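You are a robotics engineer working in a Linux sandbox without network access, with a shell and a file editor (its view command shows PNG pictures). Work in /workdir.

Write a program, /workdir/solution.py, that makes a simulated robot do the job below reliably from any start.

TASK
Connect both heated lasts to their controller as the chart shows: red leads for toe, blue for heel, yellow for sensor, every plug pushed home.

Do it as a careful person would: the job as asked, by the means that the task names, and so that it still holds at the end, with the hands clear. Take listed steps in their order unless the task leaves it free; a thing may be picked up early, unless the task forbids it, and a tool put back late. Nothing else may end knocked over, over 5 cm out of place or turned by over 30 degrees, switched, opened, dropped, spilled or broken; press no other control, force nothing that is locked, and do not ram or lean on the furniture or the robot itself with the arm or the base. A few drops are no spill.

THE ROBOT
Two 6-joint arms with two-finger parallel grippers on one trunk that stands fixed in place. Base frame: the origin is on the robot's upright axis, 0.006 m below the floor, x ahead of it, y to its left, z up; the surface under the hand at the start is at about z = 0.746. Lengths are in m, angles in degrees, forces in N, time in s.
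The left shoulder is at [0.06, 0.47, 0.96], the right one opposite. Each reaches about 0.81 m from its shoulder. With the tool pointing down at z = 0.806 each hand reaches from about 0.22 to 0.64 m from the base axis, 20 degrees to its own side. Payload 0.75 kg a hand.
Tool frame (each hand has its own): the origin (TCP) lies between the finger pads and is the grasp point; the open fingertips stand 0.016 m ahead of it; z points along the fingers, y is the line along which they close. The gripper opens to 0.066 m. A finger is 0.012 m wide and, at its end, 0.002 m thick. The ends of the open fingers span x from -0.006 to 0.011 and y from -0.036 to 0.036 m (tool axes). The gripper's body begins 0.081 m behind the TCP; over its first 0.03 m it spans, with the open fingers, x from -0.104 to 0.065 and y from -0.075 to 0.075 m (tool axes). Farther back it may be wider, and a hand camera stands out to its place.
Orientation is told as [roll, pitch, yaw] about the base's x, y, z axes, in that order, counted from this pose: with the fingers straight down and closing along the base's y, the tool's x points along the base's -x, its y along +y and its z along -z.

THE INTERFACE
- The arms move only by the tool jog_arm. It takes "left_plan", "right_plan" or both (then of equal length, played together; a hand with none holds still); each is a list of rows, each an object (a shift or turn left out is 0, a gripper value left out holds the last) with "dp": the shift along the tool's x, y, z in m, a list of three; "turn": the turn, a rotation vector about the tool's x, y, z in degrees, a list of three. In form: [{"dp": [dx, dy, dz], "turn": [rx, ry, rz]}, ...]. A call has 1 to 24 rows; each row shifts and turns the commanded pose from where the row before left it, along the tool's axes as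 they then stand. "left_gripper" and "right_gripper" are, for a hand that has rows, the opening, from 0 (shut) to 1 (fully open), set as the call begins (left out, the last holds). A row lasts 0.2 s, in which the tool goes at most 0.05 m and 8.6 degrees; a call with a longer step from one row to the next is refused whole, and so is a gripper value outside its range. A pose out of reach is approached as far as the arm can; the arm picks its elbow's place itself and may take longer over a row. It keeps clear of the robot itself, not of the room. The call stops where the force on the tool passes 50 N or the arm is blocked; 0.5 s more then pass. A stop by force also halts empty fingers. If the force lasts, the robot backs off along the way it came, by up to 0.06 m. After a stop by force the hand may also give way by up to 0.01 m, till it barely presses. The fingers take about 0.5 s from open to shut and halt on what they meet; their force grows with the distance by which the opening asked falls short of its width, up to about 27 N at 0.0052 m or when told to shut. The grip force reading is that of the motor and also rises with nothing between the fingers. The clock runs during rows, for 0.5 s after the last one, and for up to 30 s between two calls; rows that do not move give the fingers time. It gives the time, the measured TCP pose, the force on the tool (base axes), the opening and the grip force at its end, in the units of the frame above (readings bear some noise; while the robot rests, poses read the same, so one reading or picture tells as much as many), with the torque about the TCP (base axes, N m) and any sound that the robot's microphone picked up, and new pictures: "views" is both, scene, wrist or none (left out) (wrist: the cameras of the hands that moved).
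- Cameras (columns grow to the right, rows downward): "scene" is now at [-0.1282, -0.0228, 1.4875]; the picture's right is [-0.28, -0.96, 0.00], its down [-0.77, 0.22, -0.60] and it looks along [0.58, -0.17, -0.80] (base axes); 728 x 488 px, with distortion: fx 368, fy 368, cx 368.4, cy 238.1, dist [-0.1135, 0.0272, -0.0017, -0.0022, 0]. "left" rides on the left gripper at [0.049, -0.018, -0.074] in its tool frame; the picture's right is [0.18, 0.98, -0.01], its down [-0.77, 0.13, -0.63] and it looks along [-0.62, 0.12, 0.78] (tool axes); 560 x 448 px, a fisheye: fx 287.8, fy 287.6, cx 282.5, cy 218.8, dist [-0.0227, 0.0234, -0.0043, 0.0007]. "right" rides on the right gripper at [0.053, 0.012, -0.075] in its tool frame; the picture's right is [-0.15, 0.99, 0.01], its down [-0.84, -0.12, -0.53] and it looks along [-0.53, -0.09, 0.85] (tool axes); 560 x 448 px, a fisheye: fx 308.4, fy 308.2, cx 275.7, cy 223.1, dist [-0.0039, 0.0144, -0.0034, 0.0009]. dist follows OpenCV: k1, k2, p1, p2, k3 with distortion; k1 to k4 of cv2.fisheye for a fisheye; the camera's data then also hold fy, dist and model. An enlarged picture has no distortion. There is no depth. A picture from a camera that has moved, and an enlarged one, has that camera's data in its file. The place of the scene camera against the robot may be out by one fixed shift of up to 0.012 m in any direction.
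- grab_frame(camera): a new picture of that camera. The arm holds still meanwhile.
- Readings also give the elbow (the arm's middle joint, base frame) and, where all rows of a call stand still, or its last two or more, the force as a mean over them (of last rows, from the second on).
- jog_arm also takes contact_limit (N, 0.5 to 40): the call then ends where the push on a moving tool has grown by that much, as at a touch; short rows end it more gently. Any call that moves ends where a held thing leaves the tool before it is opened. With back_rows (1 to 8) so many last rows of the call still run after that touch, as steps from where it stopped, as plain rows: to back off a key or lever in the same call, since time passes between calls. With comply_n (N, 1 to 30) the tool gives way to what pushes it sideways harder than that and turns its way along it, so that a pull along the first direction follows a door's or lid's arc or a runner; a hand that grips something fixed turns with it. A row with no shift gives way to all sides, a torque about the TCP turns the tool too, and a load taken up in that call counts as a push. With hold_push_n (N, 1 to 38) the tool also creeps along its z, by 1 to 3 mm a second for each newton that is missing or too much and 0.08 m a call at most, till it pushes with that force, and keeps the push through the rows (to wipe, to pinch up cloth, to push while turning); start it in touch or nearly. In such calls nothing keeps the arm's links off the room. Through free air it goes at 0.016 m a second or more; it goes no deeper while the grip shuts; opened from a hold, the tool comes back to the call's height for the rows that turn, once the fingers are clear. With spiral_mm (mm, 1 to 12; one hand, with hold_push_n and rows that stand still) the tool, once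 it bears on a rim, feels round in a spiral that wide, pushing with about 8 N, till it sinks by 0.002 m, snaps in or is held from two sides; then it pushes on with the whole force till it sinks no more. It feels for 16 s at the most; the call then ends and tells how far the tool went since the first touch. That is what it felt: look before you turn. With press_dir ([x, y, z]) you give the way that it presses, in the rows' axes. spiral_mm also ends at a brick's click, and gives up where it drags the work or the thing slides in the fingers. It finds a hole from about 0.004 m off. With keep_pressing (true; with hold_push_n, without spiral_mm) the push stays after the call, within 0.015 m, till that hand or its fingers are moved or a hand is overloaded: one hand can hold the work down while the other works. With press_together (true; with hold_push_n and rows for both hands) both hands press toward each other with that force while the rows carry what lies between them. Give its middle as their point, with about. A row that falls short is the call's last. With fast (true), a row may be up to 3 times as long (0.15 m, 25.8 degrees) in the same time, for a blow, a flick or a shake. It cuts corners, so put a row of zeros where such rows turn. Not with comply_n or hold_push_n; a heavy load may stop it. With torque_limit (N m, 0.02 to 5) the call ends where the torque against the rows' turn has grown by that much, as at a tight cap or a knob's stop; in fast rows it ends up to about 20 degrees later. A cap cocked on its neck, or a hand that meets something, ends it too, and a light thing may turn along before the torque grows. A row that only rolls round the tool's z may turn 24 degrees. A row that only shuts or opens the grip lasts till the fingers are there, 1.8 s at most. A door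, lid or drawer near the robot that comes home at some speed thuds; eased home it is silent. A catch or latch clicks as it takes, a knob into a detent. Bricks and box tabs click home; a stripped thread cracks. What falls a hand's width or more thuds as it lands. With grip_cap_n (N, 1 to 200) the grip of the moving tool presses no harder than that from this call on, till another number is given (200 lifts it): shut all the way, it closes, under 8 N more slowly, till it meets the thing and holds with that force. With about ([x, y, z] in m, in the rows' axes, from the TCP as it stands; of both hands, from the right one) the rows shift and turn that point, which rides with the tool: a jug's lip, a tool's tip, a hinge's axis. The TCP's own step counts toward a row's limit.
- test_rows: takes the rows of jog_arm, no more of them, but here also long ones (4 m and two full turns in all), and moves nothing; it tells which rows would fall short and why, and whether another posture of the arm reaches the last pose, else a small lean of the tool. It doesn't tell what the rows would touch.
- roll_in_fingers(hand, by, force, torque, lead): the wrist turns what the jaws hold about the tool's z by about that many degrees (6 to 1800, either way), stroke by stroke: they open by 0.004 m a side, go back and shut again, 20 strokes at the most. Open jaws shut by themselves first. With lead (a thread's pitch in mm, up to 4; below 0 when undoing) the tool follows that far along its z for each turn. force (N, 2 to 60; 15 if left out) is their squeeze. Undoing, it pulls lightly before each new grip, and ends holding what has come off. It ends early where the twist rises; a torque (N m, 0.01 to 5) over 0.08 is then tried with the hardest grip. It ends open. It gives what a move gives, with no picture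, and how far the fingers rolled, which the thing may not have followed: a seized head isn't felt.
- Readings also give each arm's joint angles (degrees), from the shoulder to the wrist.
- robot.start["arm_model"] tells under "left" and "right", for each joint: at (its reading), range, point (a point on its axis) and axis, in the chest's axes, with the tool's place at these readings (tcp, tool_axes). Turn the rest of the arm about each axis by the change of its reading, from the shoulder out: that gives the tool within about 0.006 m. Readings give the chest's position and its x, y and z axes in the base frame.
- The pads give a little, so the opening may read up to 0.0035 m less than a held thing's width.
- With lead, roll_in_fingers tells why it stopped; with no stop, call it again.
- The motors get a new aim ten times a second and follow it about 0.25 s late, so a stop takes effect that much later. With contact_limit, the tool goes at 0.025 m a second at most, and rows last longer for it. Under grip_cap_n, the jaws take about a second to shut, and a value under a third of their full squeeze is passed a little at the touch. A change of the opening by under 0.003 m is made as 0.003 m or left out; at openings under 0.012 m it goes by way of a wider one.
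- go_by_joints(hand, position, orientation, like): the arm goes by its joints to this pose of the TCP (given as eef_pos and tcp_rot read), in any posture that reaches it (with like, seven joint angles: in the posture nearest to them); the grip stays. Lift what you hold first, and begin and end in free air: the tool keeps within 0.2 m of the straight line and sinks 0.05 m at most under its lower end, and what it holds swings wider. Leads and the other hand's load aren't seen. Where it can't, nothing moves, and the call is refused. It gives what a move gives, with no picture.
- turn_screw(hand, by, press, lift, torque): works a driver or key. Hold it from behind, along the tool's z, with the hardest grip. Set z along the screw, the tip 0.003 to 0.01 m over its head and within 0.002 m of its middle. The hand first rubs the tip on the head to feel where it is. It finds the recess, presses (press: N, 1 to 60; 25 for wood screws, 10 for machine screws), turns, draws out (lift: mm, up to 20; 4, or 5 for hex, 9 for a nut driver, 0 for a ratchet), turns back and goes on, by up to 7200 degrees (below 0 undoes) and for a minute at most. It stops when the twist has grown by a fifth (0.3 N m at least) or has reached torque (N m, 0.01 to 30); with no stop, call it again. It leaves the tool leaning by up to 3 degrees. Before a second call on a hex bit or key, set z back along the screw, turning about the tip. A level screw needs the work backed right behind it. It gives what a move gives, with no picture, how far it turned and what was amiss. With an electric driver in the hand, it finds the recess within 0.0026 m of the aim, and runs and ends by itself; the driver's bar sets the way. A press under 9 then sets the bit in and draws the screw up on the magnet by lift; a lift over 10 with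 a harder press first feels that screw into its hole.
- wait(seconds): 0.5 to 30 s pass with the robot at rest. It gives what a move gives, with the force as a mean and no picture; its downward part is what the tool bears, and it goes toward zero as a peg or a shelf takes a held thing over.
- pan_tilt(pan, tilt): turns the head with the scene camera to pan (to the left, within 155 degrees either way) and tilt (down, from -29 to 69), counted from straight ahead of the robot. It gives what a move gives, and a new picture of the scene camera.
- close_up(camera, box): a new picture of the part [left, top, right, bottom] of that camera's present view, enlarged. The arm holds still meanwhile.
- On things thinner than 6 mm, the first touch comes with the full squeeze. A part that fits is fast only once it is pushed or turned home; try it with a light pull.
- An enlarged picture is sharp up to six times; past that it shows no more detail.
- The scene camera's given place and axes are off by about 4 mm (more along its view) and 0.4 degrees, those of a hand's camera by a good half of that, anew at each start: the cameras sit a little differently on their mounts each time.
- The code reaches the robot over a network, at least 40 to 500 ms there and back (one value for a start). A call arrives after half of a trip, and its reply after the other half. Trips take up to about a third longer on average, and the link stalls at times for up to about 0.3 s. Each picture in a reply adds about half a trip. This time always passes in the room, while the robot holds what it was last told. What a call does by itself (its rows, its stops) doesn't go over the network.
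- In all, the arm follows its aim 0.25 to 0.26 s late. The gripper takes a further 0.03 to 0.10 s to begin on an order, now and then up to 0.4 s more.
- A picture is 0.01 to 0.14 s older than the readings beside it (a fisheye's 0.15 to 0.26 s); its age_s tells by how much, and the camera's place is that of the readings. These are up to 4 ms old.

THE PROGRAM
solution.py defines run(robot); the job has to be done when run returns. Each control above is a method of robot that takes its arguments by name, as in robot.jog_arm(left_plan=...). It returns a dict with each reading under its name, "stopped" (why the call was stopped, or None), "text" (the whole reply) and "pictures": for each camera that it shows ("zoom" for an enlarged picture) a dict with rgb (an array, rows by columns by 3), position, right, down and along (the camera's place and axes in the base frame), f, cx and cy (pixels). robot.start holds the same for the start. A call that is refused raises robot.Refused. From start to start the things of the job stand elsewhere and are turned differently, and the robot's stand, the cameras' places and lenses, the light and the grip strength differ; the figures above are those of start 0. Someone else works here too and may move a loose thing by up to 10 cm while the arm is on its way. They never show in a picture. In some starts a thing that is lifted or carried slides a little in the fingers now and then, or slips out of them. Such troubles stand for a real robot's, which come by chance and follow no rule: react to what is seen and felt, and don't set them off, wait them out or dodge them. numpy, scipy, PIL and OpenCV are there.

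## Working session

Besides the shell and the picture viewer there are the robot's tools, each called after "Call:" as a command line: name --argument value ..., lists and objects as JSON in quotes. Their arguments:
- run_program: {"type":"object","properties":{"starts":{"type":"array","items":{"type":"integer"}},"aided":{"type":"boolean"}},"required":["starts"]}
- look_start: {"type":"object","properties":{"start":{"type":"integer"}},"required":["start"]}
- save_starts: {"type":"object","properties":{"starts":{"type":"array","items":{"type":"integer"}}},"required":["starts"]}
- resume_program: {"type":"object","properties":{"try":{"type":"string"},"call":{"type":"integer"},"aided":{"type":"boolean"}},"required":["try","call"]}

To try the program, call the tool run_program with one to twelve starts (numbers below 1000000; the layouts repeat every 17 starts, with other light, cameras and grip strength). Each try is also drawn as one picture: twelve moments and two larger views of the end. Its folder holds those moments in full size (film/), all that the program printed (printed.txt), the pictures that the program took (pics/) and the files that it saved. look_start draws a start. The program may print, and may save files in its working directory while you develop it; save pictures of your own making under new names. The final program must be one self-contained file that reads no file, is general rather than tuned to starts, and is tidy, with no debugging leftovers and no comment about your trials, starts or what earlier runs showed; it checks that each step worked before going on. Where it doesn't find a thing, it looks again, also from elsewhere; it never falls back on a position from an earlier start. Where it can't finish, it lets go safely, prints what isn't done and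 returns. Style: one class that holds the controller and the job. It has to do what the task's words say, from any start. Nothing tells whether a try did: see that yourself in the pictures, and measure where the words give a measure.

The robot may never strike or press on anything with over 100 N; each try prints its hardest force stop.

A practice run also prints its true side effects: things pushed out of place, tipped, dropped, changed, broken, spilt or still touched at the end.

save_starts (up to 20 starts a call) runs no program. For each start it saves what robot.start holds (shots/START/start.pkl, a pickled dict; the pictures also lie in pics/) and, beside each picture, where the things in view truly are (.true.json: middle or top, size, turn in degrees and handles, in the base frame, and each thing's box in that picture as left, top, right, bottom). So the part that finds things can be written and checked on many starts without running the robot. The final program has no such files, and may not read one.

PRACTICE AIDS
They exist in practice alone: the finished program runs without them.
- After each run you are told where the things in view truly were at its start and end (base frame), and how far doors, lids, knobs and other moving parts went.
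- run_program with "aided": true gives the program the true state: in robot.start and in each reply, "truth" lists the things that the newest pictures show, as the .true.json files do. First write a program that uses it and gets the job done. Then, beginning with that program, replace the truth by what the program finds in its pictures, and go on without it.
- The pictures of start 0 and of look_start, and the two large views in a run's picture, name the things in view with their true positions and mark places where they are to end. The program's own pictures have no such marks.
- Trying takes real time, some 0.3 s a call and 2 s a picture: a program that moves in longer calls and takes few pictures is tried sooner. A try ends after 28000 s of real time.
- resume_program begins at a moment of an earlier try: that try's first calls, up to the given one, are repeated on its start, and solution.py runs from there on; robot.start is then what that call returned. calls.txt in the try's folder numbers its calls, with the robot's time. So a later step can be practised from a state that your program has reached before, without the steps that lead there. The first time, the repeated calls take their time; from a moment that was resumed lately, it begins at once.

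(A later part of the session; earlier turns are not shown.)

```bash
cd /workdir && cat job.py
```

```text
# ---------------------------------------------------------------- the job

class Wiring:
    """Drives the two arms and plugs the six leads in."""

    def __init__(self, robot):
        self.robot, self.state = robot, robot.start
        self.lenses = dict(robot.start["pictures"])
        self.arms = {hand: SimpleNamespace(
            shoulder=np.add(robot.start["chest position"], robot.start["arm_model"][hand]["point"][1]),
            mount=inverse(self.read_pose(hand)) @ camera_pose(self.lenses[hand]),
            errors=np.zeros(len(ERROR_WIDTHS)), bias=np.zeros(6), stiction=STICTION.copy(),
            command=None, held=None) for hand in HANDS}
        self.panel = self.scale = self.row = self.bench = None
        self.home = set()
        self.setbacks = np.zeros(12)
        self.heard = ""
        self.clutter = np.zeros((0, 3))
        self.reach_costs = {}

    # ------------------------------------------------------------ where the hands are

    def read_pose(self, hand):
        axes = Rotation.from_euler("xyz", self.state[f"{hand}_tcp_rot"], degrees=True).as_matrix()
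        return pose(self.state[f"{hand}_eef_pos"], axes @ FINGERS_DOWN)

    def read_joints(self, hand):
        return backward(self.arms[hand].shoulder, self.read_pose(hand))

    def true_shoulder(self, hand):
        return self.arms[hand].shoulder + self.arms[hand].errors[:3]

    def tool(self, hand):
        arm = self.arms[hand]
        return true_tool(arm.shoulder, self.read_joints(hand), arm.errors)

    def mount(self, hand):
        return self.arms[hand].mount @ twist(self.arms[hand].errors[15:])

    def camera(self, hand):
        return self.tool(hand) @ self.mount(hand)

    def joints_for(self, hand, tool):
        """What the joints read when the tool truly has that pose."""
        shoulder, errors = self.true_shoulder(hand), self.arms[hand].errors
        q = backward(shoulder, tool) - errors[3:9]
        return q - errors[9:15] * forward(shoulder, q)[1][2]

    # ------------------------------------------------------------ moving

    def send(self, hand, path, opening=None):
        """Plays motor aims, one a row; raises RuntimeError if the arm is stopped on the way."""
        arm = self.arms[hand]
        aims = [arm.command]
        for q in path:
            size = row_count(forward(arm.shoulder, aims[-1])[0], forward(arm.shoulder, q)[0])
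            aims.extend(np.linspace(aims[-1], q, int(size / 1.15) + 2)[1:])
        aims.append(aims[-1])
        poses = [forward(arm.shoulder, q)[0] for q in aims]
        steps = [untwist(inverse(a) @ b) for a, b in itertools.pairwise(poses)]
        grip = {} if opening is None else {f"{hand}_gripper": opening / FULL_OPENING}
        for first in range(0, len(steps), 24):
            rows = [{"dp": x[:3].tolist(), "turn": np.degrees(x[3:]).tolist()} for x in steps[first:first + 24]]
            self.state = self.robot.jog_arm(**{f"{hand}_plan": rows}, **grip)
            self.heard += "".join(line for line in self.state["text"].splitlines() if line.startswith("heard"))
            arm.command = aims[first + len(rows)]
            if self.state["stopped"]:
                arm.command = self.read_joints(hand)
                raise RuntimeError(self.state["stopped"])

    def aim(self, hand, q, way):
        """The motor aims that bring the soft, sticky joints to q when they move that way."""
        arm = self.arms[hand]
        return q + SAG * forward(arm.shoulder, q)[1][2] + arm.bias + arm.stiction * way

    def follow(self, hand, poses, pace=1.0, opening=None, learn=True):
        """Moves through true poses of the tool, easing in and out, and learns from what it misses by."""
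        arm = self.arms[hand]
        path = np.array([self.read_joints(hand)] + [self.joints_for(hand, tool) for tool in poses])
        marks = np.cumsum([0] + [row_count(a, b) + 1e-6 for a, b in itertools.pairwise([self.tool(hand), *poses])])
        legs = int(marks[-1] / pace / 18) + 1
        count = int(marks[-1] / pace / legs) + 5
        speeds = np.minimum(np.minimum(np.arange(1, count + 1) / 3, np.arange(count, 0, -1) / 5), 1)
        shares = speeds / speeds.sum()
        for leg in range(legs):
            places = (leg + np.r_[0, np.cumsum(shares)]) * marks[-1] / legs
            qs = np.stack([np.interp(places, marks, angles) for angles in path.T], 1)
            ways = np.clip(np.diff(qs, axis=0) / shares[:, None] / np.radians(0.04), -1, 1)
            self.send(hand, [self.aim(hand, q, way) for q, way in zip(qs, [ways[0], *ways])], opening)
        miss = path[-1] - self.read_joints(hand)
        if learn and np.abs(miss[:3]).max() < np.radians(0.7):
            miss[:3] *= np.abs(path[-1] - path[0])[:3] > np.radians(0.15)
            arm.bias += 0.35 * np.clip(miss, -0.015, 0.015)
            arm.stiction[:3] += 0.08 * (miss * ways[-1])[:3]

    def move(self, hand, tool, opening=None):
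        self.follow(hand, [tool], 0.4, opening)

    def grip(self, hand, opening):
        self.send(hand, [self.arms[hand].command] * 3, opening)

    def relax(self, hand):
        """Takes the push off the joints."""
        self.send(hand, np.linspace(self.arms[hand].command, self.aim(hand, self.read_joints(hand), 0), 5)[1:])

    def push(self, hand, force, point):
        """Aims the motors so that a point of the tool presses with that force."""
        q, tool = self.read_joints(hand), self.tool(hand)
        ahead = self.joints_for(hand, pose(0.003 * unit(force)) @ tool)
        jacobian = forward(self.true_shoulder(hand), backward(self.true_shoulder(hand), tool))[1]
        torques = jacobian.T @ np.r_[force, np.cross(tool[:3, :3] @ point, force)]
        aim = self.aim(hand, ahead, np.clip((ahead - q) / np.radians(0.1), -1, 1)) + torques / STIFFNESS
        self.send(hand, np.linspace(self.arms[hand].command, aim, 4)[1:])

    def clearance(self, points):
        return np.minimum(box_clearance(apply(inverse(self.panel), points), UNITS), box_clearance(points, DECK))

    def travel(self, hand, goal, opening=None, anchor=None, margin=0.025):
        """Goes to a pose over an arc that clears the equipment and the leads and keeps a plugged lead slack."""
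        shoulder, start, held = self.true_shoulder(hand), self.tool(hand), self.arms[hand].held
        first, last = backward(shoulder, start), backward(shoulder, goal)
        t = np.linspace(0, 1, 31)
        progress, bulge = ease((t - 0.08) / 0.84), ease(t / 0.3) * ease((1 - t) / 0.3)
        line = [pose(start[:3, 3] + s * (goal - start)[:3, 3], forward(shoulder, first + s * (last - first))[0][:3, :3])
                for s in progress]
        shape = np.r_[hand_points(OPENING), [apply(np.eye(4) if held is None else held, [0.028, 0, 0])]]
        points = np.array([apply(tool, shape) for tool in line])
        wrists, tips = np.array([apply(tool, [[0, 0, -HAND], [0, 0, 0]]) for tool in line]).swapaxes(0, 1)

        def lack(room, wanted):
            ends = np.minimum(np.where(t < 0.5, room[0], room[-1]), wanted)
            return np.max(ends + (wanted - ends) * bulge ** 2 - room)

        def cost(shift):
            shifts = np.outer(bulge, shift)
            moved = points + shifts[:, None]
            slack = 0 if anchor is None else lack(CABLE - np.linalg.norm(tips + shifts - anchor, axis=1), 0.03)
            return (np.linalg.norm(shift * [1.5, 1.5, 1]) + 30 * lack(self.clearance(moved), margin)
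                    + 10 * lack(moved[..., 2].min(1) - self.bench, 0.085 if held is None else 0.06)
                    + 40 * lack(spare_reach(shoulder, wrists + shifts), 0.005) + 5 * slack)

        shift = min((np.array([x, 0, z]) for x in np.arange(-0.12, 0.07, 0.02) for z in np.arange(0, 0.19, 0.02)), key=cost)
        self.follow(hand, [pose(b * shift) @ tool for b, tool in zip(bulge, line)][1:], 1 if held is None else 0.8, opening)

    def park(self, hand):
        arm, parked = self.arms[hand], pose(PARKED[hand], FINGERS_DOWN)
        if self.panel is not None:
            self.travel(hand, parked)
        self.state = self.robot.go_by_joints(hand=hand, position=list(PARKED[hand]), orientation=[0, 0, 0],
                                             like=[0, -20, 0, 110, 0, 90, 0])
        arm.command = backward(arm.shoulder, parked)

    # ------------------------------------------------------------ looking

    def picture(self, camera):
        return self.robot.grab_frame(camera=camera)["pictures"][camera]

    def close_up(self, camera, points):
        """An enlarged picture that holds these points of the camera's frame."""
        pixels = project(self.lenses[camera], points)
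        size = np.array(self.lenses[camera]["rgb"].shape[1::-1])
        low = np.clip(pixels.min(0), 0, size - 60)
        high = np.clip(pixels.max(0), low + 60, size)
        return self.robot.close_up(camera=camera, box=[int(x) for x in (*low, *high)])["pictures"]["zoom"]

    def look_at(self, hand, point):
        """An enlarged picture round a point of the tool's frame."""
        middle = apply(inverse(self.mount(hand)), point)
        return self.close_up(hand, middle + 0.3 * middle[2] * np.array([[1, 1, 0], [-1, -1, 0]]))

    def turn_head(self, pan, tilt):
        self.state = self.robot.pan_tilt(pan=pan, tilt=tilt)
        self.lenses["scene"] = self.state["pictures"]["scene"]

    def bench_pictures(self):
        to_camera = inverse(camera_pose(self.lenses["scene"]))
        return [self.close_up("scene", apply(to_camera, [[0.2, left, 0.74], [0.2, right, 0.74],
                                                         [0.7, left, 0.8], [0.7, right, 0.8]]))
                for left, right in ((0.6, 0.15), (0.2, -0.28), (-0.22, -0.66))]

    def find_panel(self):
        """Finds the row of sockets, turning the head if the first view does not show enough of it."""
        for pan, tilt in ((-4, 50), (6, 46), (-14, 46), (-4, 56)):
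            self.turn_head(pan, tilt)
            pics = self.bench_pictures()
            marks = [(k, camera_pose(pic)[:3, :3] @ rays(pic, pixel)[0]) for pic in pics for k, pixel in ring_marks(pic)]
            found = marks and fit_panel(np.array(pics[0]["position"]), *map(np.array, zip(*marks)), 0.782)
            if found and len(found[2]) >= 9:
                self.panel, self.scale = found[:2]
                self.row = socket_row(self.scale)
                self.bench = self.panel[2, 3] - SOCKET_HEIGHT * self.scale
                return
        raise RuntimeError("the sockets were not found")

    def calibrate(self, hand):
        """Looks at the sockets from several postures to learn how the arm's readings are off."""
        arm, sightings = self.arms[hand], []
        side = np.sign(arm.shoulder[1])
        views = ((0.25, 40, 0, 0), (0.1, 45, 25, 45), (0.07, 50, 10, -40), (0.27, 25, -15, -45), (0.24, 30, 5, 60),
                 (0.12, 35, 30, 0), (0.26, 50, -20, 10), (0.2, 45, 20, -20), (0.14, 50, 15, 20), (0.28, 40, 20, 30))

        def residuals(errors):
            mount = arm.mount @ twist(errors[15:])
            return np.ravel([untwist(inverse(place) @ true_tool(arm.shoulder, q, errors) @ mount @ seen)
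                             / [0.0012, 0.001, 0.001, 0.005, 0.03, 0.006] for q, seen, place in sightings])

        for y, lean, roll, spin in views:
            lean, roll, spin = np.radians([lean, -side * roll, side * spin])
            axes = turn(0, roll) @ turn(1, -lean) @ FINGERS_DOWN @ turn(2, spin)
            tool = self.panel @ pose([-0.04, side * y, 0.02], axes) @ pose([0, 0, -0.09])
            tool = pose(self.panel[:3, 0] * min(self.clearance(apply(tool, hand_points(FULL_OPENING))) - 0.05, 0)) @ tool
            if len(sightings) == 6 or not np.isfinite(self.posture_cost(hand, tool)):
                continue
            self.travel(hand, tool, FULL_OPENING, margin=0.045)
            pic, pivot = self.picture(hand), [0, side * y, 0]
            camera = match_rings(pic, inverse(self.panel) @ self.camera(hand), self.row, pivot)
            if camera is None:
                continue
            camera, shares = fit_rings(pic, camera, self.row, self.scale, pivot, [0.01, 0.01, 0.01, 0.05, 0.08, 0.05])
            if (shares > 0.4).sum() >= 3:
                middle = pose([0, np.average(self.row, weights=shares ** 2), 0])
                sightings.append((self.read_joints(hand), inverse(camera) @ middle, self.panel @ middle))
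                for cut in (80, 25, 8, 4):
                    arm.errors = robust_fit(residuals, arm.errors, ERROR_WIDTHS, cut, 1)
        self.park(hand)
        if len(sightings) < 2:
            raise RuntimeError(f"the {hand} hand's camera did not find the sockets")

    def socket_pose(self, socket):
        """The pose of a plug that is home in that socket."""
        return self.panel @ pose([-BODY[0] * self.scale, self.row[socket], 0])

    def loose_plugs(self, view, colour):
        def in_front(places):
            local = apply(inverse(self.panel), places)
            return (local[:, 0] < -0.004) | ((np.abs(local[:, 1]) > 0.45) & (local[:, 0] < 0.1))

        return find_plugs(view, colour, self.bench + BODY[2] * self.scale, self.scale, in_front)

    def hand_view(self, hand, place, reach):
        level = self.bench + BODY[2] * self.scale
        return top_view([self.picture(hand)], [self.camera(hand)], level, place - reach, place + reach)

    def survey(self, thorough):
        """The leads as they lie now; if thorough, the hands also look where the head cannot."""
        pics = self.bench_pictures()
        view = top_view(pics, [camera_pose(pic) for pic in pics], self.bench + BODY[2] * self.scale,
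                        (0.14, -0.68), (0.72, 0.62))
        for pic in pics:
            for k, pixel in ring_marks(pic):
                spot = on_plane(inverse(self.panel) @ camera_pose(pic), rays(pic, pixel), 0)[0]
                self.home -= {n for n in range(k, 12, 3) if np.hypot(spot[1] - self.row[n], spot[2]) < 0.003}
        plugs = {colour: self.loose_plugs(view, colour) for colour in COLOURS}
        leads = self.join_ends(view, plugs)
        if thorough:
            self.search(plugs, [lead.course[-1] for lead in leads if len(lead.ends) == 1])
            leads = self.join_ends(view, plugs)
        self.clutter = other_things(view, leads, self.bench, self.panel)
        return leads

    def search(self, plugs, hints):
        """Adds the plugs that the hands' cameras find, first where the cables lead and then along the bench."""
        along = apply(self.panel, [[-0.22, y, 0] for y in (0.35, 0.1, -0.1, -0.35)])
        for x, y, _ in [*hints, *along]:
            if sum(map(len, plugs.values())) + len(self.home) >= 12:
                return
            hand = HANDS[int(y < 0)]
            tool = pose([np.clip(x, 0.27, 0.42), np.clip(y, -0.55, 0.55), self.bench + 0.19], FINGERS_DOWN)
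            if np.isfinite(self.posture_cost(hand, tool)):
                self.travel(hand, tool, FULL_OPENING)
                view = self.hand_view(hand, tool[:3, 3], 0.2)
< truncated lines 274-336 >
... lies straight into its socket."""
        best = SimpleNamespace(cost=np.inf)
        for hand, lean in itertools.product(HANDS, (15, 20, 25, 30, 35, 40, 44)):
            if (hand, lean, socket) not in self.reach_costs:
                held = inverse(grip_pose(np.radians(lean), 0, 0.0015, OPENING, self.scale))
                self.reach_costs[hand, lean, socket] = self.best_roll(hand, socket, held)[0] + ((lean - 32) / 20) ** 2
            for roll in rolls:
                cost = self.reach_costs[hand, lean, socket] + abs(roll) / 10
                if cost < best.cost:
                    grasp = grip_pose(*np.radians([lean, roll]), 0.0005 if roll else 0.0015, OPENING, self.scale)
                    cost += self.grasp_cost(hand, plug, grasp, things)
                    if cost < best.cost:
                        best = SimpleNamespace(cost=cost, hand=hand, grasp=grasp, place=None)
        return best

    def plan_shift(self, lead, end, socket, things):
        """A grasp and a free place from which an awkwardly lying plug can then be taken properly."""
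        course = lead.course if end is lead.ends[0] else lead.course[::-1]
        tethered = any(other.socket is not None for other in lead.ends)
        best = SimpleNamespace(cost=np.inf)
        grasps = {}
        for hand, flip, lean, roll, above in itertools.product(
                HANDS, (0, np.pi), (-15, 0, 15, 30, 42), (0, -12, 12, -22, 22, -32, 32), (0.001, 0.0055)):
            if roll == 0 or above < 0.002:
                grasp = pose(axes=turn(2, flip)) @ grip_pose(*np.radians([lean, roll]), above, OPENING, self.scale)
                cost = self.grasp_cost(hand, end.plug, grasp, things) + (roll / 25) ** 2 + 60 * above + flip / 6 + abs(lean - 20) / 80
                if cost < grasps.get((hand, flip), (np.inf,))[0]:
                    level = pose(axes=turn(2, flip)) @ grip_pose(np.radians(lean), 0, 0.003, OPENING, self.scale)
                    grasps[hand, flip] = (cost, grasp, level)
        here = apply(inverse(self.panel), end.plug[:3, 3])
        for x, y, veer in itertools.product((-0.09, -0.125, -0.16, -0.2), np.arange(-0.24, 0.25, 0.04), (0, -0.8, 0.8)):
            spot = apply(self.panel, [x, here[1] + y, here[2]])
            outward = spot - course[len(course) // 2]
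            place = pose(spot, turn(2, np.arctan2(outward[1], outward[0]) + veer))
            span = np.linalg.norm(spot - course[-1])
            if abs(here[1] + y) > BENCH_SIDE - 0.06 or (tethered and span > CABLE - 0.03):
                continue
            gap = np.min(np.linalg.norm(things[:, :2] - spot[:2], axis=1), initial=1)
            cost = (4 * np.linalg.norm(spot - end.plug[:3, 3]) + 0.5 * abs(veer) + 3 * max(1 - gap / 0.035, 0)
                    + 0.3 * abs(untwist(inverse(end.plug) @ place)[5]) + 10 * max(0.17 - span, 0))
            if cost < best.cost:
                cost += self.plan_direct(place, socket, things, (0,)).cost
            for (hand, _), (first, grasp, level) in grasps.items():
                if cost + first < best.cost:
                    total = cost + first + self.posture_cost(hand, place @ level)
                    if total < best.cost:
                        best = SimpleNamespace(cost=total, hand=hand, grasp=grasp, place=place)
        best.cost += 1.5
        return best

    def sockets_for(self, lead, leads):
        """Each loose end of a lead with the socket that the chart gives it."""
        def left_of(item):
            return apply(inverse(self.panel), item)[..., 1].mean()

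        loose = sorted((end for end in lead.ends if end.socket is None), key=lambda end: -left_of(end.plug[:3, 3]))
        filled = [end.socket for end in lead.ends if end.socket is not None]
        if filled:
            return [(end, partner(filled[0])) for end in loose if partner(filled[0]) not in self.home]
        k = COLOURS.index(lead.colour)
        free = [(n, n + 3) for n in (k, k + 6) if not {n, n + 3} & self.home]
        others = [left_of(other.course) for other in leads if other.colour == lead.colour and other is not lead]
        if not free:
            return []
        pair = free[0] if left_of(lead.course) > np.mean(others or [0]) else free[-1]
        if len(loose) == 1 and left_of(loose[0].plug[:3, 3]) < left_of(lead.course):
            pair = pair[::-1]
        return list(zip(loose, pair))

    def choose(self, leads):
        """The next step: finish a begun lead, else begin the one nearest the sockets that lies free."""
        options = []
        for lead in leads:
            begun = any(end.socket is not None for end in lead.ends)
            nearest = max(apply(inverse(self.panel), end.plug[:3, 3])[0] for end in lead.ends)
            for end, socket in self.sockets_for(lead, leads):
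                inner = socket in range(3, 9)
                delay = 2.5 * self.setbacks[socket] + (-8 if begun else -20 * nearest + 0.7 * inner + 4 * (len(lead.ends) < 2))
                if self.setbacks[socket] < MOST_SETBACKS:
                    options.append((delay, lead, end, socket))
        best, least = None, np.inf
        for delay, lead, end, socket in sorted(options, key=lambda option: option[0]):
            things = np.concatenate([self.clutter] + [lead_points(other, end) for other in leads])
            step = self.plan_direct(end.plug, socket, things)
            if step.cost > 2.5 and delay + 2 < least:
                step = min(step, self.plan_shift(lead, end, socket, things), key=lambda plan: plan.cost)
            if delay + step.cost < least:
                anchors = [apply(other.plug, [-0.03, 0, 0]) for other in lead.ends if other.socket is not None]
                step.plug, step.colour, step.socket, step.anchor = end.plug, lead.colour, socket, next(iter(anchors), None)
                best, least = step, delay + step.cost
        return best

    # ------------------------------------------------------------ handling a plug

    def sight_plug(self, hand, colour, plug, reach):
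        """Measures a lying plug anew with the hand's camera."""
        camera = self.camera(hand)
        pic = self.look_at(hand, apply(inverse(self.tool(hand)), plug[:3, 3]))
        best, most = None, 0.4
        for yaw in np.radians([0, -18, 18]):
            guess = seek_plug(pic, colour, inverse(camera) @ plug @ pose(axes=turn(2, yaw)), self.scale, reach)
            found, share = fit_plug(pic, colour, guess, self.scale, [0.006, 0.006, 0.006, 0.1, 0.08, 0.12])
            if share > most:
                best, most = camera @ found, share
            if most > 0.65:
                break
        if best is None:
            raise RuntimeError("the plug is not where it was")
        return best

    def sight_held(self, hand, colour, loose=False):
        """Measures how the plug sits in the fingers, and gives the picture."""
        arm = self.arms[hand]
        if self.state[f"{hand}_opening"] < 0.008:
            raise RuntimeError("the plug is not in the fingers")
        pic = self.look_at(hand, arm.held[:3, 3])
        before = inverse(self.mount(hand)) @ arm.held
        best, most = fit_plug(pic, colour, before, self.scale, [0.002, 0.001, 0.002, 0.02, 0.04, 0.02], (0.002, 0.0015))
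        for pitch in np.radians([0, -14, 14, -28, 28]):
            if most > 0.62 and not (loose and pitch == 0):
                break
            guess = seek_plug(pic, colour, before @ pose(axes=turn(1, pitch)), self.scale, 0.012)
            found, share = fit_plug(pic, colour, guess, self.scale, [0.005, 0.003, 0.005, 0.04, 0.1, 0.04])
            if share > most + 0.03:
                best, most = found, share
        if most < 0.35:
            raise RuntimeError("the plug is not seen in the fingers")
        arm.held = self.mount(hand) @ best
        return pic

    def pick_up(self, step):
        """Homes in on a lying plug, takes it by its sides and lifts it."""
        hand, plug, arm = step.hand, step.plug, self.arms[step.hand]
        upward = unit(step.grasp[:3, 2] * [0, -1, -1])

        def over(height):
            return pose(plug[:3, 3], turn(2, np.arctan2(plug[1, 0], plug[0, 0]))) @ pose(height * upward) @ step.grasp

        self.travel(hand, over(0.04), OPENING)
        plug = self.sight_plug(hand, step.colour, plug, 0.018)
        if not np.isfinite(self.posture_cost(hand, over(0.002), give=0.003)):
            raise RuntimeError("the plug has shifted out of reach")
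        self.move(hand, over(0.014))
        plug = self.sight_plug(hand, step.colour, plug, 0.008)
        self.move(hand, over(0))
        if np.linalg.norm((over(0) - self.tool(hand))[:3, 3]) > 0.0022:
            self.move(hand, over(0))
        tool = self.tool(hand)
        axis = unit(plug[:3, 0] @ tool[:3, :3] * [1, 0, 1])
        across = [0, np.sign(plug[:3, 1] @ tool[:3, 1]), 0]
        arm.held = pose(apply(inverse(tool), plug[:3, 3]) * [1, 0, 1], np.c_[axis, across, np.cross(axis, across)])
        self.grip(hand, 0)
        if abs(self.state[f"{hand}_opening"] - 2 * BODY[1] * self.scale + 0.0007) > 0.002 and step.place is None:
            raise RuntimeError("the fingers did not close on the plug's sides")
        self.move(hand, pose(-0.008 * plug[:3, 0]) @ over(0.04))
        self.sight_held(hand, step.colour, loose=True)

    def put_down(self, hand, place, anchor=None):
        """Lays the held plug on the bench and lets go."""
        arm = self.arms[hand]
        tool = place @ inverse(arm.held)
        tool = pose([0, 0, max(self.bench + 0.002 - apply(tool, hand_points(OPENING))[:, 2].min(), 0.001)]) @ tool
        self.travel(hand, pose([0, 0, 0.035]) @ tool, anchor=anchor)
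        self.move(hand, tool)
        self.let_go(hand)

    def let_go(self, hand):
        """Opens the fingers a little and draws them back and up."""
        self.grip(hand, OPENING - 0.003)
        self.arms[hand].held = None
        tool = self.tool(hand)
        away = unit([0, 0, 0.8] - tool[:3, 2])
        self.follow(hand, [pose(distance * away) @ tool for distance in (0.02, 0.04, 0.06)], 0.4)

    def plug_in(self, step):
        """Brings the held plug's pin to its socket by sight and pushes it home."""
        hand, socket, arm = step.hand, step.socket, self.arms[step.hand]
        cost, roll = self.best_roll(hand, socket, arm.held, give=0.003)
        if not np.isfinite(cost):
            raise RuntimeError("the plug sits badly in the fingers")
        tip = pose([(BODY[0] + PIN[step.colour]) * self.scale, 0, 0])
        mouth = self.panel @ pose([0, self.row[socket], 0])

        def before(gap):
            return mouth @ pose([-gap, 0, 0], turn(0, roll)) @ inverse(arm.held @ tip)

        def offset():
            return (inverse(mouth) @ self.tool(hand) @ arm.held @ tip)[:3, 3]

        self.travel(hand, before(0.03), anchor=step.anchor)
        for _ in range(4):
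            mouth = self.sight_socket(step, mouth, near=False)
            self.move(hand, before(0.012))
            mouth = self.sight_socket(step, mouth, near=True)
            for gap in (0.005, 0.0035, 0.0025, 0.0015):
                self.move(hand, before(gap))
                if gap < 0.004 and np.linalg.norm(offset()[1:]) < 0.0008:
                    break
            if self.push_home(hand, before(-0.004), offset, PIN[step.colour] * self.scale):
                self.home.add(socket)
                self.let_go(hand)
                return
            self.move(hand, pose(-0.015 * mouth[:3, 0]) @ self.tool(hand))
            self.move(hand, before(0.028))
        raise RuntimeError("the pin did not go in")

    def sight_socket(self, step, mouth, near):
        """Measures the held plug and the socket's mouth in one picture."""
        hand, middle = step.hand, [0, self.row[step.socket], 0]
        pic = self.sight_held(hand, step.colour)
        hidden = np.zeros(pic["rgb"].shape[:2], np.float32)
        for _, outline in plug_outlines(pic, inverse(self.mount(hand)) @ self.arms[hand].held, self.scale):
            cv2.fillConvexPoly(hidden, outline.astype(np.int32), 1)
        hidden = cv2.dilate(hidden, np.ones((11, 11)))
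        camera = pose(middle) @ inverse(mouth) @ self.camera(hand)
        if not near:
            camera = seek_rings(pic, camera, self.row, self.scale, 0.008, hidden)
        sigma = [0.00005 if near else 0.0005, 0.003, 0.003, 0.001, 0.001, 0.001]
        camera, shares = fit_rings(pic, camera, self.row, self.scale, middle, sigma, hidden=hidden)
        return self.camera(hand) @ inverse(camera) @ pose(middle) if shares[step.socket] > 0.2 else mouth

    def push_home(self, hand, entered, offset, pin):
        """Pushes harder step by step until the plug snaps in; gives up if the pin stands beside the hole."""
        self.heard = ""
        try:
            self.follow(hand, [entered], 0.4, learn=False)
            for force in (6, 11, 15, 19, 23, 27, 31, 35):
                if "snap" in self.heard:
                    break
                self.push(hand, force * self.panel[:3, 0], self.arms[hand].held[:3, 3])
                if offset()[0] < 0.0012 or (offset()[0] < 0.003 and np.linalg.norm(offset()[1:]) > 0.003):
                    break
        except RuntimeError:
            pass
        self.relax(hand)
        return "snap" in self.heard

    def recover(self, hand):
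        """After a setback, lays down what the hand holds and parks it."""
        arm = self.arms[hand]
        if arm.held is not None and self.state[f"{hand}_opening"] > 0.008:
            plug = self.tool(hand) @ arm.held
            if plug[2, 3] > self.bench + 0.02:
                x, y, _ = apply(inverse(self.panel), plug[:3, 3])
                spot = apply(self.panel, [min(x, -0.09), y, (BODY[2] - SOCKET_HEIGHT) * self.scale])
                self.put_down(hand, pose(spot, turn(2, np.arctan2(plug[1, 0], plug[0, 0]))))
        if arm.held is not None:
            self.let_go(hand)

    def work(self):
        for hand in HANDS:
            self.park(hand)
        self.find_panel()
        for hand in HANDS:
            self.calibrate(hand)
        thorough = False
        while True:
            leads = self.survey(thorough)
            step = self.choose(leads)
            lost = any(len(lead.ends) == 1 and lead.ends[0].socket is not None for lead in leads)
            if len(self.home) == 12 or (thorough and step is None):
                return
            thorough = not thorough and (step is None or lost)
            if thorough:
                continue
            try:
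                self.pick_up(step)
                if step.place is None:
                    self.plug_in(step)
                else:
                    self.setbacks[step.socket] += 0.5
                    self.put_down(step.hand, step.place, step.anchor)
            except RuntimeError:
                self.setbacks[step.socket] += 1
                self.recover(step.hand)
            self.park(step.hand)


def run(robot):
    Wiring(robot).work()
```

```bash
cd /workdir && sed -n 270,340p job.py; cat dev.py
```

```text
            tool = pose([np.clip(x, 0.27, 0.42), np.clip(y, -0.55, 0.55), self.bench + 0.19], FINGERS_DOWN)
            if np.isfinite(self.posture_cost(hand, tool)):
                self.travel(hand, tool, FULL_OPENING)
                view = self.hand_view(hand, tool[:3, 3], 0.2)
                for colour, known in plugs.items():
                    known += [plug for plug in self.loose_plugs(view, colour)
                              if all(np.linalg.norm((plug - other)[:3, 3]) > 0.018 for other in known)]
                self.park(hand)

    def join_ends(self, view, plugs):
        """Pairs loose plugs and filled sockets into leads by following the cables."""
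        leads, eye = [], view["position"]
        for k, colour in enumerate(COLOURS):
            ends = [SimpleNamespace(plug=plug, socket=None, start=cable_start(plug, self.scale)) for plug in plugs[colour]]
            for socket in self.home & set(range(k, 12, 3)):
                plug = self.socket_pose(socket)
                shown = pose(eye + (plug[:3, 3] - eye) * view["f"] / 1000 / (eye[2] - plug[2, 3]), plug[:3, :3])
                ends.append(SimpleNamespace(plug=plug, socket=socket, start=cable_start(shown, self.scale)))
            for pair, course in pair_ends(view, colour, ends):
                leads.append(SimpleNamespace(colour=colour, ends=pair, course=lift_course(course, pair, eye, self.bench)))
        return leads

    # ------------------------------------------------------------ planning

    def posture_cost(self, hand, tool, opening=OPENING, give=0.0):
        """How awkward a pose of the tool is; infinite if it is out of reach or touches something."""
        spare = spare_reach(self.true_shoulder(hand), apply(tool, [0, 0, -HAND]))
        if spare + give < 0.003:
            return np.inf
        points = apply(tool, hand_points(opening))
        room = min(self.clearance(points[:-FINGER_POINTS]), self.clearance(points[-FINGER_POINTS:]) + 0.004)
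        q = np.degrees(self.joints_for(hand, tool))
        twisted = max(abs(q[3]), abs(q[5]))
        if room + give < 0.005 or twisted > 168 + 2000 * give or not 10 < q[4] < 122 or points[:-FINGER_POINTS, 2].min() < self.bench + 0.018:
            return np.inf
        return (max(1 - spare / 0.02, 0) ** 2 * 2 + max(1 - room / 0.015, 0) * 1.5
                + max(twisted - 155, 0) / 10 + max(22 - q[4], 0) / 12)

    def best_roll(self, hand, socket, held, give=0.0):
        """The cost and the roll about the pin with which a plug held so is best put in."""
        side = np.sign(apply(inverse(self.panel), self.arms[hand].shoulder)[1] - self.row[socket])
        lever = abs(apply(inverse(self.panel), self.arms[hand].shoulder)[1] - self.row[socket])
        options = []
        for roll in -side * np.radians([0, 10, 20, 28, 35, 42]):
            tool = self.socket_pose(socket) @ pose(axes=turn(0, roll)) @ inverse(held)
            cost = max(self.posture_cost(hand, pose(-self.panel[:3, 0] * back) @ tool, 0.016, give) for back in (0.002, 0.045))
            options.append((cost + (roll / 0.6) ** 2 + 4 * max(lever - 0.35, 0), roll))
        return min(options)

    def crowding(self, tool, things):
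        """How much of what lies round a plug is in the way of the hand."""
        local = apply(inverse(tool), things)
        depth = np.clip(FINGERTIP - local[:, 2], 0, None)
        gaps = np.abs(local[:, :2]) - np.c_[0.005 + 0.35 * depth, OPENING / 2 + 0.002 + 0.32 * depth]
        gaps = np.maximum(gaps.max(1), local[:, 2] - FINGERTIP)
        camera = box_clearance(local[:, None], np.array([[[-0.034, -0.075, -0.11], [0.034, 0.075, -0.086]],
                                                         [[0.03, -0.028, -0.09], [0.066, 0.028, -0.066]]]))
        inside = np.clip(1 - np.minimum(gaps, camera) / 0.004, 0, 1)
        lowest = apply(tool, hand_points(OPENING))[:, 2].min()
        return 3 * np.max(inside * (things[:, 2] > lowest), initial=0)

    def grasp_cost(self, hand, plug, grasp, things):
        cost = self.posture_cost(hand, plug @ grasp)
        return cost + self.crowding(plug @ grasp, things) if np.isfinite(cost) else cost

    def plan_direct(self, plug, socket, things, rolls=(0, -10, 10)):
        """The cheapest hand and grasp that take a plug from where it lies straight into its socket."""
        best = SimpleNamespace(cost=np.inf)
        for hand, lean in itertools.product(HANDS, (15, 20, 25, 30, 35, 40, 44)):
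            if (hand, lean, socket) not in self.reach_costs:
                held = inverse(grip_pose(np.radians(lean), 0, 0.0015, OPENING, self.scale))


# ---- dev hooks
import pickle,sys,time,traceback
from PIL import Image
np.set_printoptions(precision=1,suppress=True,linewidth=220)
CALLS=[0];NN=[0];T0=time.time()
def log(*a):
    with open('log.txt','a') as f: print('%4d'%CALLS[0],*a,file=f)
def save(im,tag=''):
    NN[0]+=1;Image.fromarray(im).save('d%04d_%s.jpg'%(CALLS[0],tag),quality=88)
def draw_plug(p,plug,sc,colour,im=None):
    im=p['rgb'].copy() if im is None else im
    for pts,pix in plug_outlines(p,plug,sc):
        m,_=spread(pts,pix,50)
        for x in project(p,apply(plug,m)):
            if abs(x).max()<3000: cv2.circle(im,tuple(np.round(x).astype(int).tolist()),1,(0,255,0),-1)
    x=np.clip(project(p,apply(plug,[(BODY[0]+PIN[colour])*sc,0,0])),-3000,3000)
    cv2.drawMarker(im,tuple(np.round(x).astype(int).tolist()),(255,255,255),cv2.MARKER_CROSS,9)
    return im
def draw_rings(p,C,row,sc,im=None):
    im=p['rgb'].copy() if im is None else im
    for u in row:
        for r in (RING_OUTER,RING_INNER,0.0002):
            for x in project(p,apply(inverse(C),circle(30)*r*sc+[0,u,0])):
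                if abs(x).max()<3000: cv2.circle(im,tuple(np.round(x).astype(int).tolist()),1,(255,0,255),-1)
    return im
def draw_view(V,leads,clutter=()):
    L=V['layers']
    im=np.clip(L['light'],0,1)[...,None]*[70,70,70]+np.clip(L['red'],0,1)[...,None]*[350,0,0]+np.clip(L['blue'],0,1)[...,None]*[0,100,350]+np.clip(L['yellow'],0,1)[...,None]*[250,250,0]
    im=np.ascontiguousarray(np.clip(im,0,255).astype(np.uint8));Ci=inverse(camera_pose(V))
    px=lambda x:tuple(np.round(project(V,apply(Ci,x))).astype(int).tolist())
    for l in leads:
        for x in l.course[::2]: cv2.circle(im,px(x),1,(255,255,255) if len(l.ends)==2 else (255,0,255),-1)
        for e in l.ends: cv2.arrowedLine(im,px(e.plug[:3,3]),px(apply(e.plug,[.03,0,0])),(0,255,0),1,tipLength=.3)
    for x in clutter[:len(clutter)//2]: cv2.circle(im,px(x),0,(0,255,255),-1)
    return im
class Spy:
    def __init__(s,r): s.r=r;s.start=r.start;s.Refused=r.Refused;s.pic=None
    def __getattr__(s,n):
        def f(**k):
            o=getattr(s.r,n)(**k);CALLS[0]+=1
            if o.get('pictures'): s.pic=list(o['pictures'].values())[0]
            x=[l for l in o['text'].split('\n') if not l.startswith(('left','right','chest','head p','clock','truth','stops so'))]
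            if n in('jog_arm','go_by_joints','wait') and (x or o['stopped']): log('   !!',n,o['stopped'],x)
            return o
        return f
LAST={}
def spyfn(name):
    f=globals()[name]
    def g(*a,**k):
        r=f(*a,**k);LAST.setdefault(name,[]).append(r);del LAST[name][:-8];return r
    globals()[name]=g
for n in ('fit_plug','fit_rings','top_view'): spyfn(n)
def mm(T): d=untwist(T);return '%s %s'%(d[:3]*1e3,np.degrees(d[3:]))
def shares(): return [round(float(r[1]),2) for r in LAST.pop('fit_plug',[])]
class Dev(Wiring):
    def calibrate(s,h):
        super().calibrate(h);e=s.arms[h].errors
        log('CAL',h,e[:3]*1e3,np.degrees(e[3:9]),np.degrees(e[10:14]),e[15:18]*1e3,np.degrees(e[18:]),[int((r[1]>.4).sum()) for r in LAST.pop('fit_rings')],'panel',mm(s.panel),round(s.scale,3))
    def dump(s):
        pickle.dump({k:v for k,v in s.__dict__.items() if k not in('robot','state','lenses')}|{'lenses':{k:{a:(b if a!='rgb' else b.shape) for a,b in p.items() if a!='layers'} for k,p in s.lenses.items()}},open('s%04d.pkl'%CALLS[0],'wb'))
    def survey(s,th):
        s.dump();n=len(LAST.pop('top_view',[]))
        L=super().survey(th);save(draw_view(LAST['top_view'][0],L,s.clutter),'top')
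        log('SURVEY',th,'home',sorted(s.home),[l.colour[0]+''.join('o' if e.socket is None else '#' for e in l.ends) for l in L],'t=%d'%(time.time()-T0));return L
    def choose(s,L):
        st=super().choose(L)
        if st: log('STEP',st.hand,st.colour,st.socket,'cost %.1f'%st.cost,'at',mm(inverse(s.panel)@st.plug),'grasp',Rotation.from_matrix(st.grasp[:3,:3]@FINGERS_DOWN).as_euler('yxz',degrees=True),'' if st.place is None else 'SHIFT '+mm(inverse(s.panel)@st.place))
        return st
    def follow(s,h,poses,*a,**k):
        super().follow(h,poses,*a,**k)
        if VERB: log('   mv',(s.tool(h)-poses[-1])[:3,3]*1e3,s.state[h+'_force'],np.degrees(s.arms[h].bias)*10,np.degrees(s.arms[h].stiction[:3])*10)
    def sight_plug(s,h,c,plug,*a):
        try: r=super().sight_plug(h,c,plug,*a)
        except RuntimeError: save(draw_plug(s.robot.pic,inverse(s.camera(h))@plug,s.scale,c),'noplug');log('  noplug',shares());raise
        save(draw_plug(s.robot.pic,inverse(s.camera(h))@r,s.scale,c),'plug');log('  plug',shares(),mm(inverse(plug)@r));return r
    def sight_held(s,h,c,loose=False):
        b=s.arms[h].held
        try: r=super().sight_held(h,c,loose)
        except RuntimeError: save(draw_plug(s.robot.pic,inverse(s.mount(h))@b,s.scale,c),'noheld');log('  noheld',shares());raise
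        if loose: save(draw_plug(r,inverse(s.mount(h))@s.arms[h].held,s.scale,c),'held')
        log('  held',shares(),mm(inverse(b)@s.arms[h].held),s.state[h+'_opening'],s.state[h+'_grasp_force']);return r
    def sight_socket(s,st,mouth,near):
        r=super().sight_socket(st,mouth,near);h=st.hand;p=s.robot.pic
        save(draw_rings(p,inverse(r)@s.camera(h),[0],s.scale,draw_plug(p,inverse(s.mount(h))@s.arms[h].held,s.scale,st.colour)),'ring')
        log('  ring %.2f'%LAST['fit_rings'][-1][1][st.socket],(inverse(mouth)@r)[:3,3]*1e3,'plug',mm(inverse(r)@s.tool(h)@s.arms[h].held));return r
    def push_home(s,h,entered,offset,*a):
        LAST['off']=offset;LAST['tr']=[];o=offset()
        r=super().push_home(h,entered,offset,*a);log('  PUSH',r,o*1e3,' '.join(LAST['tr']),'end',offset()*1e3);return r
    def push(s,h,f,pt):
        if not LAST['tr']: LAST['tr'].append(str(LAST['off']()*1e3))
        try: super().push(h,f,pt)
        finally: LAST['tr'].append('%d:%s'%(round(np.linalg.norm(f)),LAST['off']()*1e3))
    def recover(s,*a):
        log('  SETBACK',sys.exc_info()[1]);super().recover(*a)
VERB=True
def run(robot):
    d=Dev(Spy(robot))
    try: d.work()
    except Exception: log(traceback.format_exc());raise
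    finally: log('END',len(d.home),sorted(d.home),d.setbacks,'t=%d'%(time.time()-T0))
```

```bash
cd /workdir && cat lead.py arm.py
```

```text
# ---------------------------------------------------------------- leads on the bench

def top_view(pics, cameras, level, low, high):
    """Joins pictures taken from one place into a view from above of the plane z = level, 1 mm a pixel."""
    eye = cameras[0][:3, 3]
    view = {"position": eye, "right": [0, -1, 0], "down": [-1, 0, 0], "along": [0, 0, -1],
            "f": (eye[2] - level) * 1000, "cx": (high[1] - eye[1]) * 1000, "cy": (high[0] - eye[0]) * 1000}
    rows, columns = (int((high[k] - low[k]) * 250) for k in (0, 1))
    v, u = np.mgrid[:rows, :columns] * 0.004 + 0.0015
    points = np.stack([high[0] - v, high[1] - u, np.full(u.shape, level)], -1)
    joined, total = {name: 0 for name in COLOURS + ("light",)}, 0
    for pic, camera in zip(pics, cameras):
        pixels = project(pic, apply(inverse(camera), points)).astype(np.float32)
        pixels = cv2.resize(np.clip(pixels, -5000, 5000), None, fx=4, fy=4)
        size = np.float32(pic["rgb"].shape[1::-1]) - 1
        weight = np.clip(np.minimum(pixels, size - pixels).min(-1), 0, 60) ** 2
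        total = total + weight
        for name in joined:
            joined[name] = joined[name] + weight * cv2.remap(layers(pic)[name], pixels, None, cv2.INTER_LINEAR)
    view["layers"] = {name: layer / np.maximum(total, 1e-6) for name, layer in joined.items()}
    return view


def cable_map(view, colour):
    """How much each pixel of a top view looks like a cable of that colour, from 0 to 1."""
    tint = np.maximum(layers(view)[colour], 0)
    ridge = tint - cv2.GaussianBlur(tint, (0, 0), 4)
    return np.clip(ridge / 0.15, 0, 1) * np.clip((tint - 0.15) / 0.3, 0, 1)


def find_plugs(view, colour, level, scale, allowed):
    """Plugs that lie on the bench in a top view, as poses, the likeliest first."""
    camera = camera_pose(view)
    tint = np.clip((layers(view)[colour] - 0.15) / 0.25, 0, 1)
    light = layers(view)["light"]
    dark = np.clip(1.5 - 2 * light / (cv2.morphologyEx(light, cv2.MORPH_CLOSE, np.ones((15, 15))) + 0.02), 0, 1)
    dark = cv2.GaussianBlur(dark * (1 - 0.7 * tint), (0, 0), 1)
    cable = cv2.dilate(cable_map(view, colour), np.ones((3, 3)))
    spots = np.argwhere(cv2.blur(tint, (10, 10))[::2, ::2] > 0.65)[:, ::-1] * 2
    if not len(spots):
        return []
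    places = on_plane(camera, rays(view, spots), 2, level)
    keep = allowed(places)
    spots, places = spots[keep], places[keep]
    yaws = np.radians(np.arange(0, 360, 6))

    def mean(image, along, across):
        offsets = np.add.outer(along, 1j * np.array(across)).ravel() * scale * np.exp(1j * yaws)[:, None]
        u = np.clip(spots[:, 0, None, None] - np.round(offsets.imag).astype(int), 0, image.shape[1] - 1)
        v = np.clip(spots[:, 1, None, None] - np.round(offsets.real).astype(int), 0, image.shape[0] - 1)
        return image[v, u].mean(2)

    body = mean(tint, [-11, -4, 4, 11], [-5, 0, 5]) - 0.5 * mean(tint, [-22, 22], [-9, 9])
    score = (np.maximum(body, 0) ** 2 * (0.2 + mean(dark, [-21, -19, -17], [-1.5, 1.5]))
             * (0.2 + mean(cable, np.arange(-43, -26, 4), [0])))
    found = []
    while len(score) and score.max() > 0.45:
        k, n = np.unravel_index(np.argmax(score), score.shape)
        weight = np.maximum(score - 0.88 * score[k, n], 0) * (np.cos(yaws - yaws[n]) > 0.9)
        weight[np.linalg.norm(places - places[k], axis=1) > 0.008] = 0
        yaw = np.angle(weight.sum(0) @ np.exp(1j * yaws))
        found.append(pose(np.average(places, 0, weight.sum(1)), turn(2, yaw)))
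        score[np.all(np.abs(apply(inverse(found[-1]), places)) < [0.022, 0.011, 1], axis=1)] = 0
    return found


def cable_start(plug, scale):
    """Where the cable leaves a plug and the way it heads there, as complex numbers x + iy."""
    return complex(*apply(plug, [-(BODY[0] + BOOT_LENGTH) * scale, 0, 0])[:2]), -complex(*unit(plug[:2, 0]))


def trace_cable(view, support, start, way):
    """Beam search along a cable; each step holds its places, headings, costs and parents."""
    origin = complex(view["position"][0] + view["cy"] / 1000, view["position"][1] + view["cx"] / 1000)
    bends = np.radians([0, -5, 5, -11, 11, -20, 20])
    places = start + 1j * way * np.arange(-4, 5) * 0.001
    steps = [(places, np.full(9, way), np.arange(-4, 5) ** 2 * 0.1, None)]
    for _ in range(int(1.2 * CABLE / TRACE_STEP)):
        places, ways, costs, _ = steps[-1]
        ways = (ways[:, None] * np.exp(1j * bends)).ravel()
        places = np.repeat(places, len(bends)) + TRACE_STEP * ways
        pixels = (origin - places) * 1000
        costs = (costs[:, None] + 5 * bends ** 2).ravel() + 1 - sample(support, np.c_[pixels.imag, pixels.real], 0.4)
        cells = (np.round(pixels.real / 2) * 2000 + np.round(pixels.imag / 2)) * 100 + np.round(np.angle(ways) * 7)
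        order = np.argsort(costs)
        best = order[np.sort(np.unique(cells[order], return_index=True)[1])[:700]]
        steps.append((places[best], ways[best], costs[best], best // len(bends)))
    return steps


def cable_course(steps, end=None):
    """The cheapest traced course, to a given cable end if there is one, and its cost per step."""
    def costs(n):
        places, ways, cost, _ = steps[n]
        if end is None:
            return cost
        return cost + np.abs(places - end[0]) / 0.002 + 3 * np.abs(ways + end[1]) ** 2

    whole = int(CABLE / TRACE_STEP)
    last = whole if end is None else min(range(int(0.8 * whole), len(steps)), key=lambda n: costs(n).min())
    k = np.argmin(costs(last))
    cost, course = costs(last)[k] / last, []
    for places, _, _, parents in steps[last:0:-1]:
        course.append(places[k])
        k = parents[k]
    return np.array(course[::-1]), cost


def partner(socket):
    """The socket that the chart joins to this one."""
    return socket + 3 if socket % 6 < 3 else socket - 3


def pair_ends(view, colour, ends):
    """Groups cable ends of one colour into leads, each with its cable's course in the top view."""
    covered = np.maximum.reduce([layers(view)[other] for other in COLOURS]) > 0.3
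    covered[int(view["cy"] + (view["position"][0] - DECK_SHADOW) * 1000):] = True
    support = np.maximum(cable_map(view, colour), 0.45 * covered)
    traces = [trace_cable(view, support, *end.start) for end in ends]
    links = []
    for i, j in itertools.permutations(range(len(ends)), 2):
        course, cost = cable_course(traces[i], ends[j].start)
        if None not in (ends[i].socket, ends[j].socket):
            cost = -1 if ends[i].socket == partner(ends[j].socket) else 1
        links.append((cost, i, j, course))
    pairs, free = [], set(range(len(ends)))
    for cost, i, j, course in sorted(links, key=lambda link: link[0]):
        if cost < 0.55 and {i, j} <= free:
            free -= {i, j}
            pairs.append(([ends[i], ends[j]], course))
    for i in free:
        course, cost = cable_course(traces[i])
        if cost < 0.6 or ends[i].socket is not None:
            pairs.append(([ends[i]], course))
    return pairs


def lift_course(course, ends, eye, bench):
    """Points on top of a cable, from its course in the top view; it rises toward a filled socket."""
    along = np.arange(len(course)) * TRACE_STEP
    rise = np.zeros(len(course))
    for end, distance in zip(ends, (along, along[::-1])):
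        if end.socket is not None:
            rise = np.maximum(rise, (SOCKET_HEIGHT - 0.002) * ease(1 - distance / 0.14))
    points = np.c_[course.real, course.imag, np.full(len(course), bench + BODY[2])]
    return points + (eye - points) * ((rise - 0.0025) / (eye[2] - bench))[:, None]


def lead_points(lead, taken):
    """Points on top of a lead, without the end that is to be taken and the cable next to it."""
    course = lead.course
    if any(end is taken for end in lead.ends):
        course = course[25:] if taken is lead.ends[0] else course[:-25]
    top = np.array([[x, y, 1] for x in (-1, -0.5, 0, 0.5, 1) for y in (-1, 1)] + [[-1.5, 0, 0.5], [1.7, 0, 0.4]]) * BODY
    return np.concatenate([course] + [apply(end.plug, top) for end in lead.ends if end is not taken])


def other_things(view, leads, bench, panel):
    """Points on the coloured things before the sockets that belong to no lead."""
    tint = np.maximum.reduce([layers(view)[colour] for colour in COLOURS]).astype(np.float32)
    blobs = cv2.morphologyEx(tint, cv2.MORPH_TOPHAT, np.ones((41, 41))) > 0.25
    blobs = cv2.morphologyEx(blobs.astype(np.uint8), cv2.MORPH_OPEN, np.ones((9, 9)))
    spots = np.argwhere(blobs[::4, ::4])[:, ::-1] * 4
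    if not len(spots):
        return np.zeros((0, 3))
    points = on_plane(camera_pose(view), rays(view, spots), 2, bench + 0.012)
    local = apply(inverse(panel), points)
    points = points[(local[:, 0] > BENCH_FRONT) & ((local[:, 0] < -0.015) | (local[:, 1] > 0.45))]
    for end in (end for lead in leads for end in lead.ends):
        points = points[np.any(np.abs(apply(inverse(end.plug), points)) > [0.023, 0.019, 1], axis=1)]
    return np.r_[points, points + [0, 0, 0.014]]


# ---------------------------------------------------------------- arms

def forward(shoulder, q):
    """The tool's pose and the arm's Jacobian at six joint angles."""
    waist = turn(2, q[0])
    elbow = shoulder + waist @ turn(1, q[1]) @ UPPER_ARM
    forearm = waist @ turn(1, q[1] + q[2] - np.pi / 2)
    wrist = elbow + forearm[:, 0] * FOREARM
    bent = forearm @ turn(0, q[3]) @ turn(1, q[4])
    tcp = wrist + bent[:, 0] * HAND
    axes = np.array([waist[:, 2], waist[:, 1], waist[:, 1], forearm[:, 0], bent[:, 1], bent[:, 0]])
    levers = tcp - np.array([shoulder, shoulder, elbow, wrist, wrist, wrist])
    return pose(tcp, bent @ turn(0, q[5]) @ turn(1, np.pi / 2)), np.c_[np.cross(axes, levers), axes].T


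def backward(shoulder, tool):
    """The joint angles for a pose of the tool, elbow up."""
    wrist = tool[:3, 3] - HAND * tool[:3, 2] - shoulder
    upper, crook = np.linalg.norm(UPPER_ARM), np.arctan2(UPPER_ARM[0], UPPER_ARM[2])
    span = np.clip(np.linalg.norm(wrist), 0.05, upper + FOREARM - 1e-4)
    waist = np.arctan2(wrist[1], wrist[0])
    lean = (np.arctan2(np.hypot(*wrist[:2]), wrist[2]) - crook
            - np.arccos((upper ** 2 + span ** 2 - FOREARM ** 2) / (2 * upper * span)))
    elbow = np.pi + crook - np.arccos((upper ** 2 + FOREARM ** 2 - span ** 2) / (2 * upper * FOREARM))
    m = (turn(2, waist) @ turn(1, lean + elbow - np.pi / 2)).T @ tool[:3, :3] @ turn(1, -np.pi / 2)
    return np.array([waist, lean, elbow, np.arctan2(m[1, 0], -m[2, 0]), np.arccos(np.clip(m[0, 0], -1, 1)),
                     np.arctan2(m[0, 1], m[0, 2])])


def true_tool(shoulder, q, errors):
    """Where the tool truly is when the joints read q."""
    return forward(shoulder + errors[:3], q + errors[3:9] + errors[9:15] * forward(shoulder, q)[1][2])[0]


def row_count(start, end):
    """How many rows at full speed lie between two poses."""
    step = untwist(inverse(start) @ end)
    return max(np.linalg.norm(step[:3]) / 0.03, np.linalg.norm(step[3:]) / np.radians(7))


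def spare_reach(shoulder, wrists):
    """How much farther the wrist could go from these places."""
    out, up = np.linalg.norm((wrists - shoulder)[..., :2], axis=-1), (wrists - shoulder)[..., 2]
    lowest_elbow = turn(1, MOST_LEAN) @ UPPER_ARM
    leaning = (out > lowest_elbow[0]) & (up * lowest_elbow[0] < out * lowest_elbow[2])
    spare = np.where(leaning, FOREARM - np.hypot(out - lowest_elbow[0], up - lowest_elbow[2]), 1)
    return np.minimum(np.minimum(spare, 0.602 - np.hypot(out, up)), out - 0.12)


@functools.cache
def hand_points(opening):
    """Points on the surface of the hand, in the tool's frame."""
    def block(xs, ys, zs):
        return np.stack(np.meshgrid(xs, ys, zs), -1).reshape(-1, 3)

    parts = [block([-0.034, 0, 0.034], np.linspace(-0.075, 0.075, 7), [-0.086, -0.108]),
             block([0.045, 0.066], [-0.028, 0, 0.028], [-0.067, -0.085]),
             block([-0.06, -0.085, -0.112], [-0.022, 0.022], [-0.103, -0.14]),
             block([-0.035, 0.035], [-0.035, 0.035], [-0.14, -0.2])]
    for t in np.linspace(0, 1, 6):
        wide, out = 0.005 + 0.023 * t, opening / 2 + 0.002 + 0.021 * t
        parts.append(block([-wide, wide], [-out, out], [FINGERTIP - 0.066 * t]))
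    return np.concatenate(parts)


def grip_pose(lean, roll, above, opening, scale):
    """The tool's pose in a lying plug's frame.

    The fingers lean toward the pin, the hand is rolled about the plug, and the lowest corner
    of the open fingertips is that far above the plug's underside.
    """
    axes = turn(0, roll) @ turn(1, -lean) @ FINGERS_DOWN
    drop = np.abs(axes[2, :2]) @ [0.006, opening / 2 + 0.002]
    return pose([0.002, 0, above + drop - BODY[2] * scale] - axes[:, 2] * FINGERTIP, axes)


def box_clearance(points, boxes):
    """The least distance of points from boxes given by two corners; below zero inside one."""
    beyond = np.maximum(boxes[:, 0] - points[..., None, :], points[..., None, :] - boxes[:, 1])
    return (np.linalg.norm(np.maximum(beyond, 0), axis=-1) + np.minimum(beyond.max(-1), 0)).min((-1, -2))


def ease(t):
    t = np.clip(t, 0, 1)
    return t * t * (3 - 2 * t)
```

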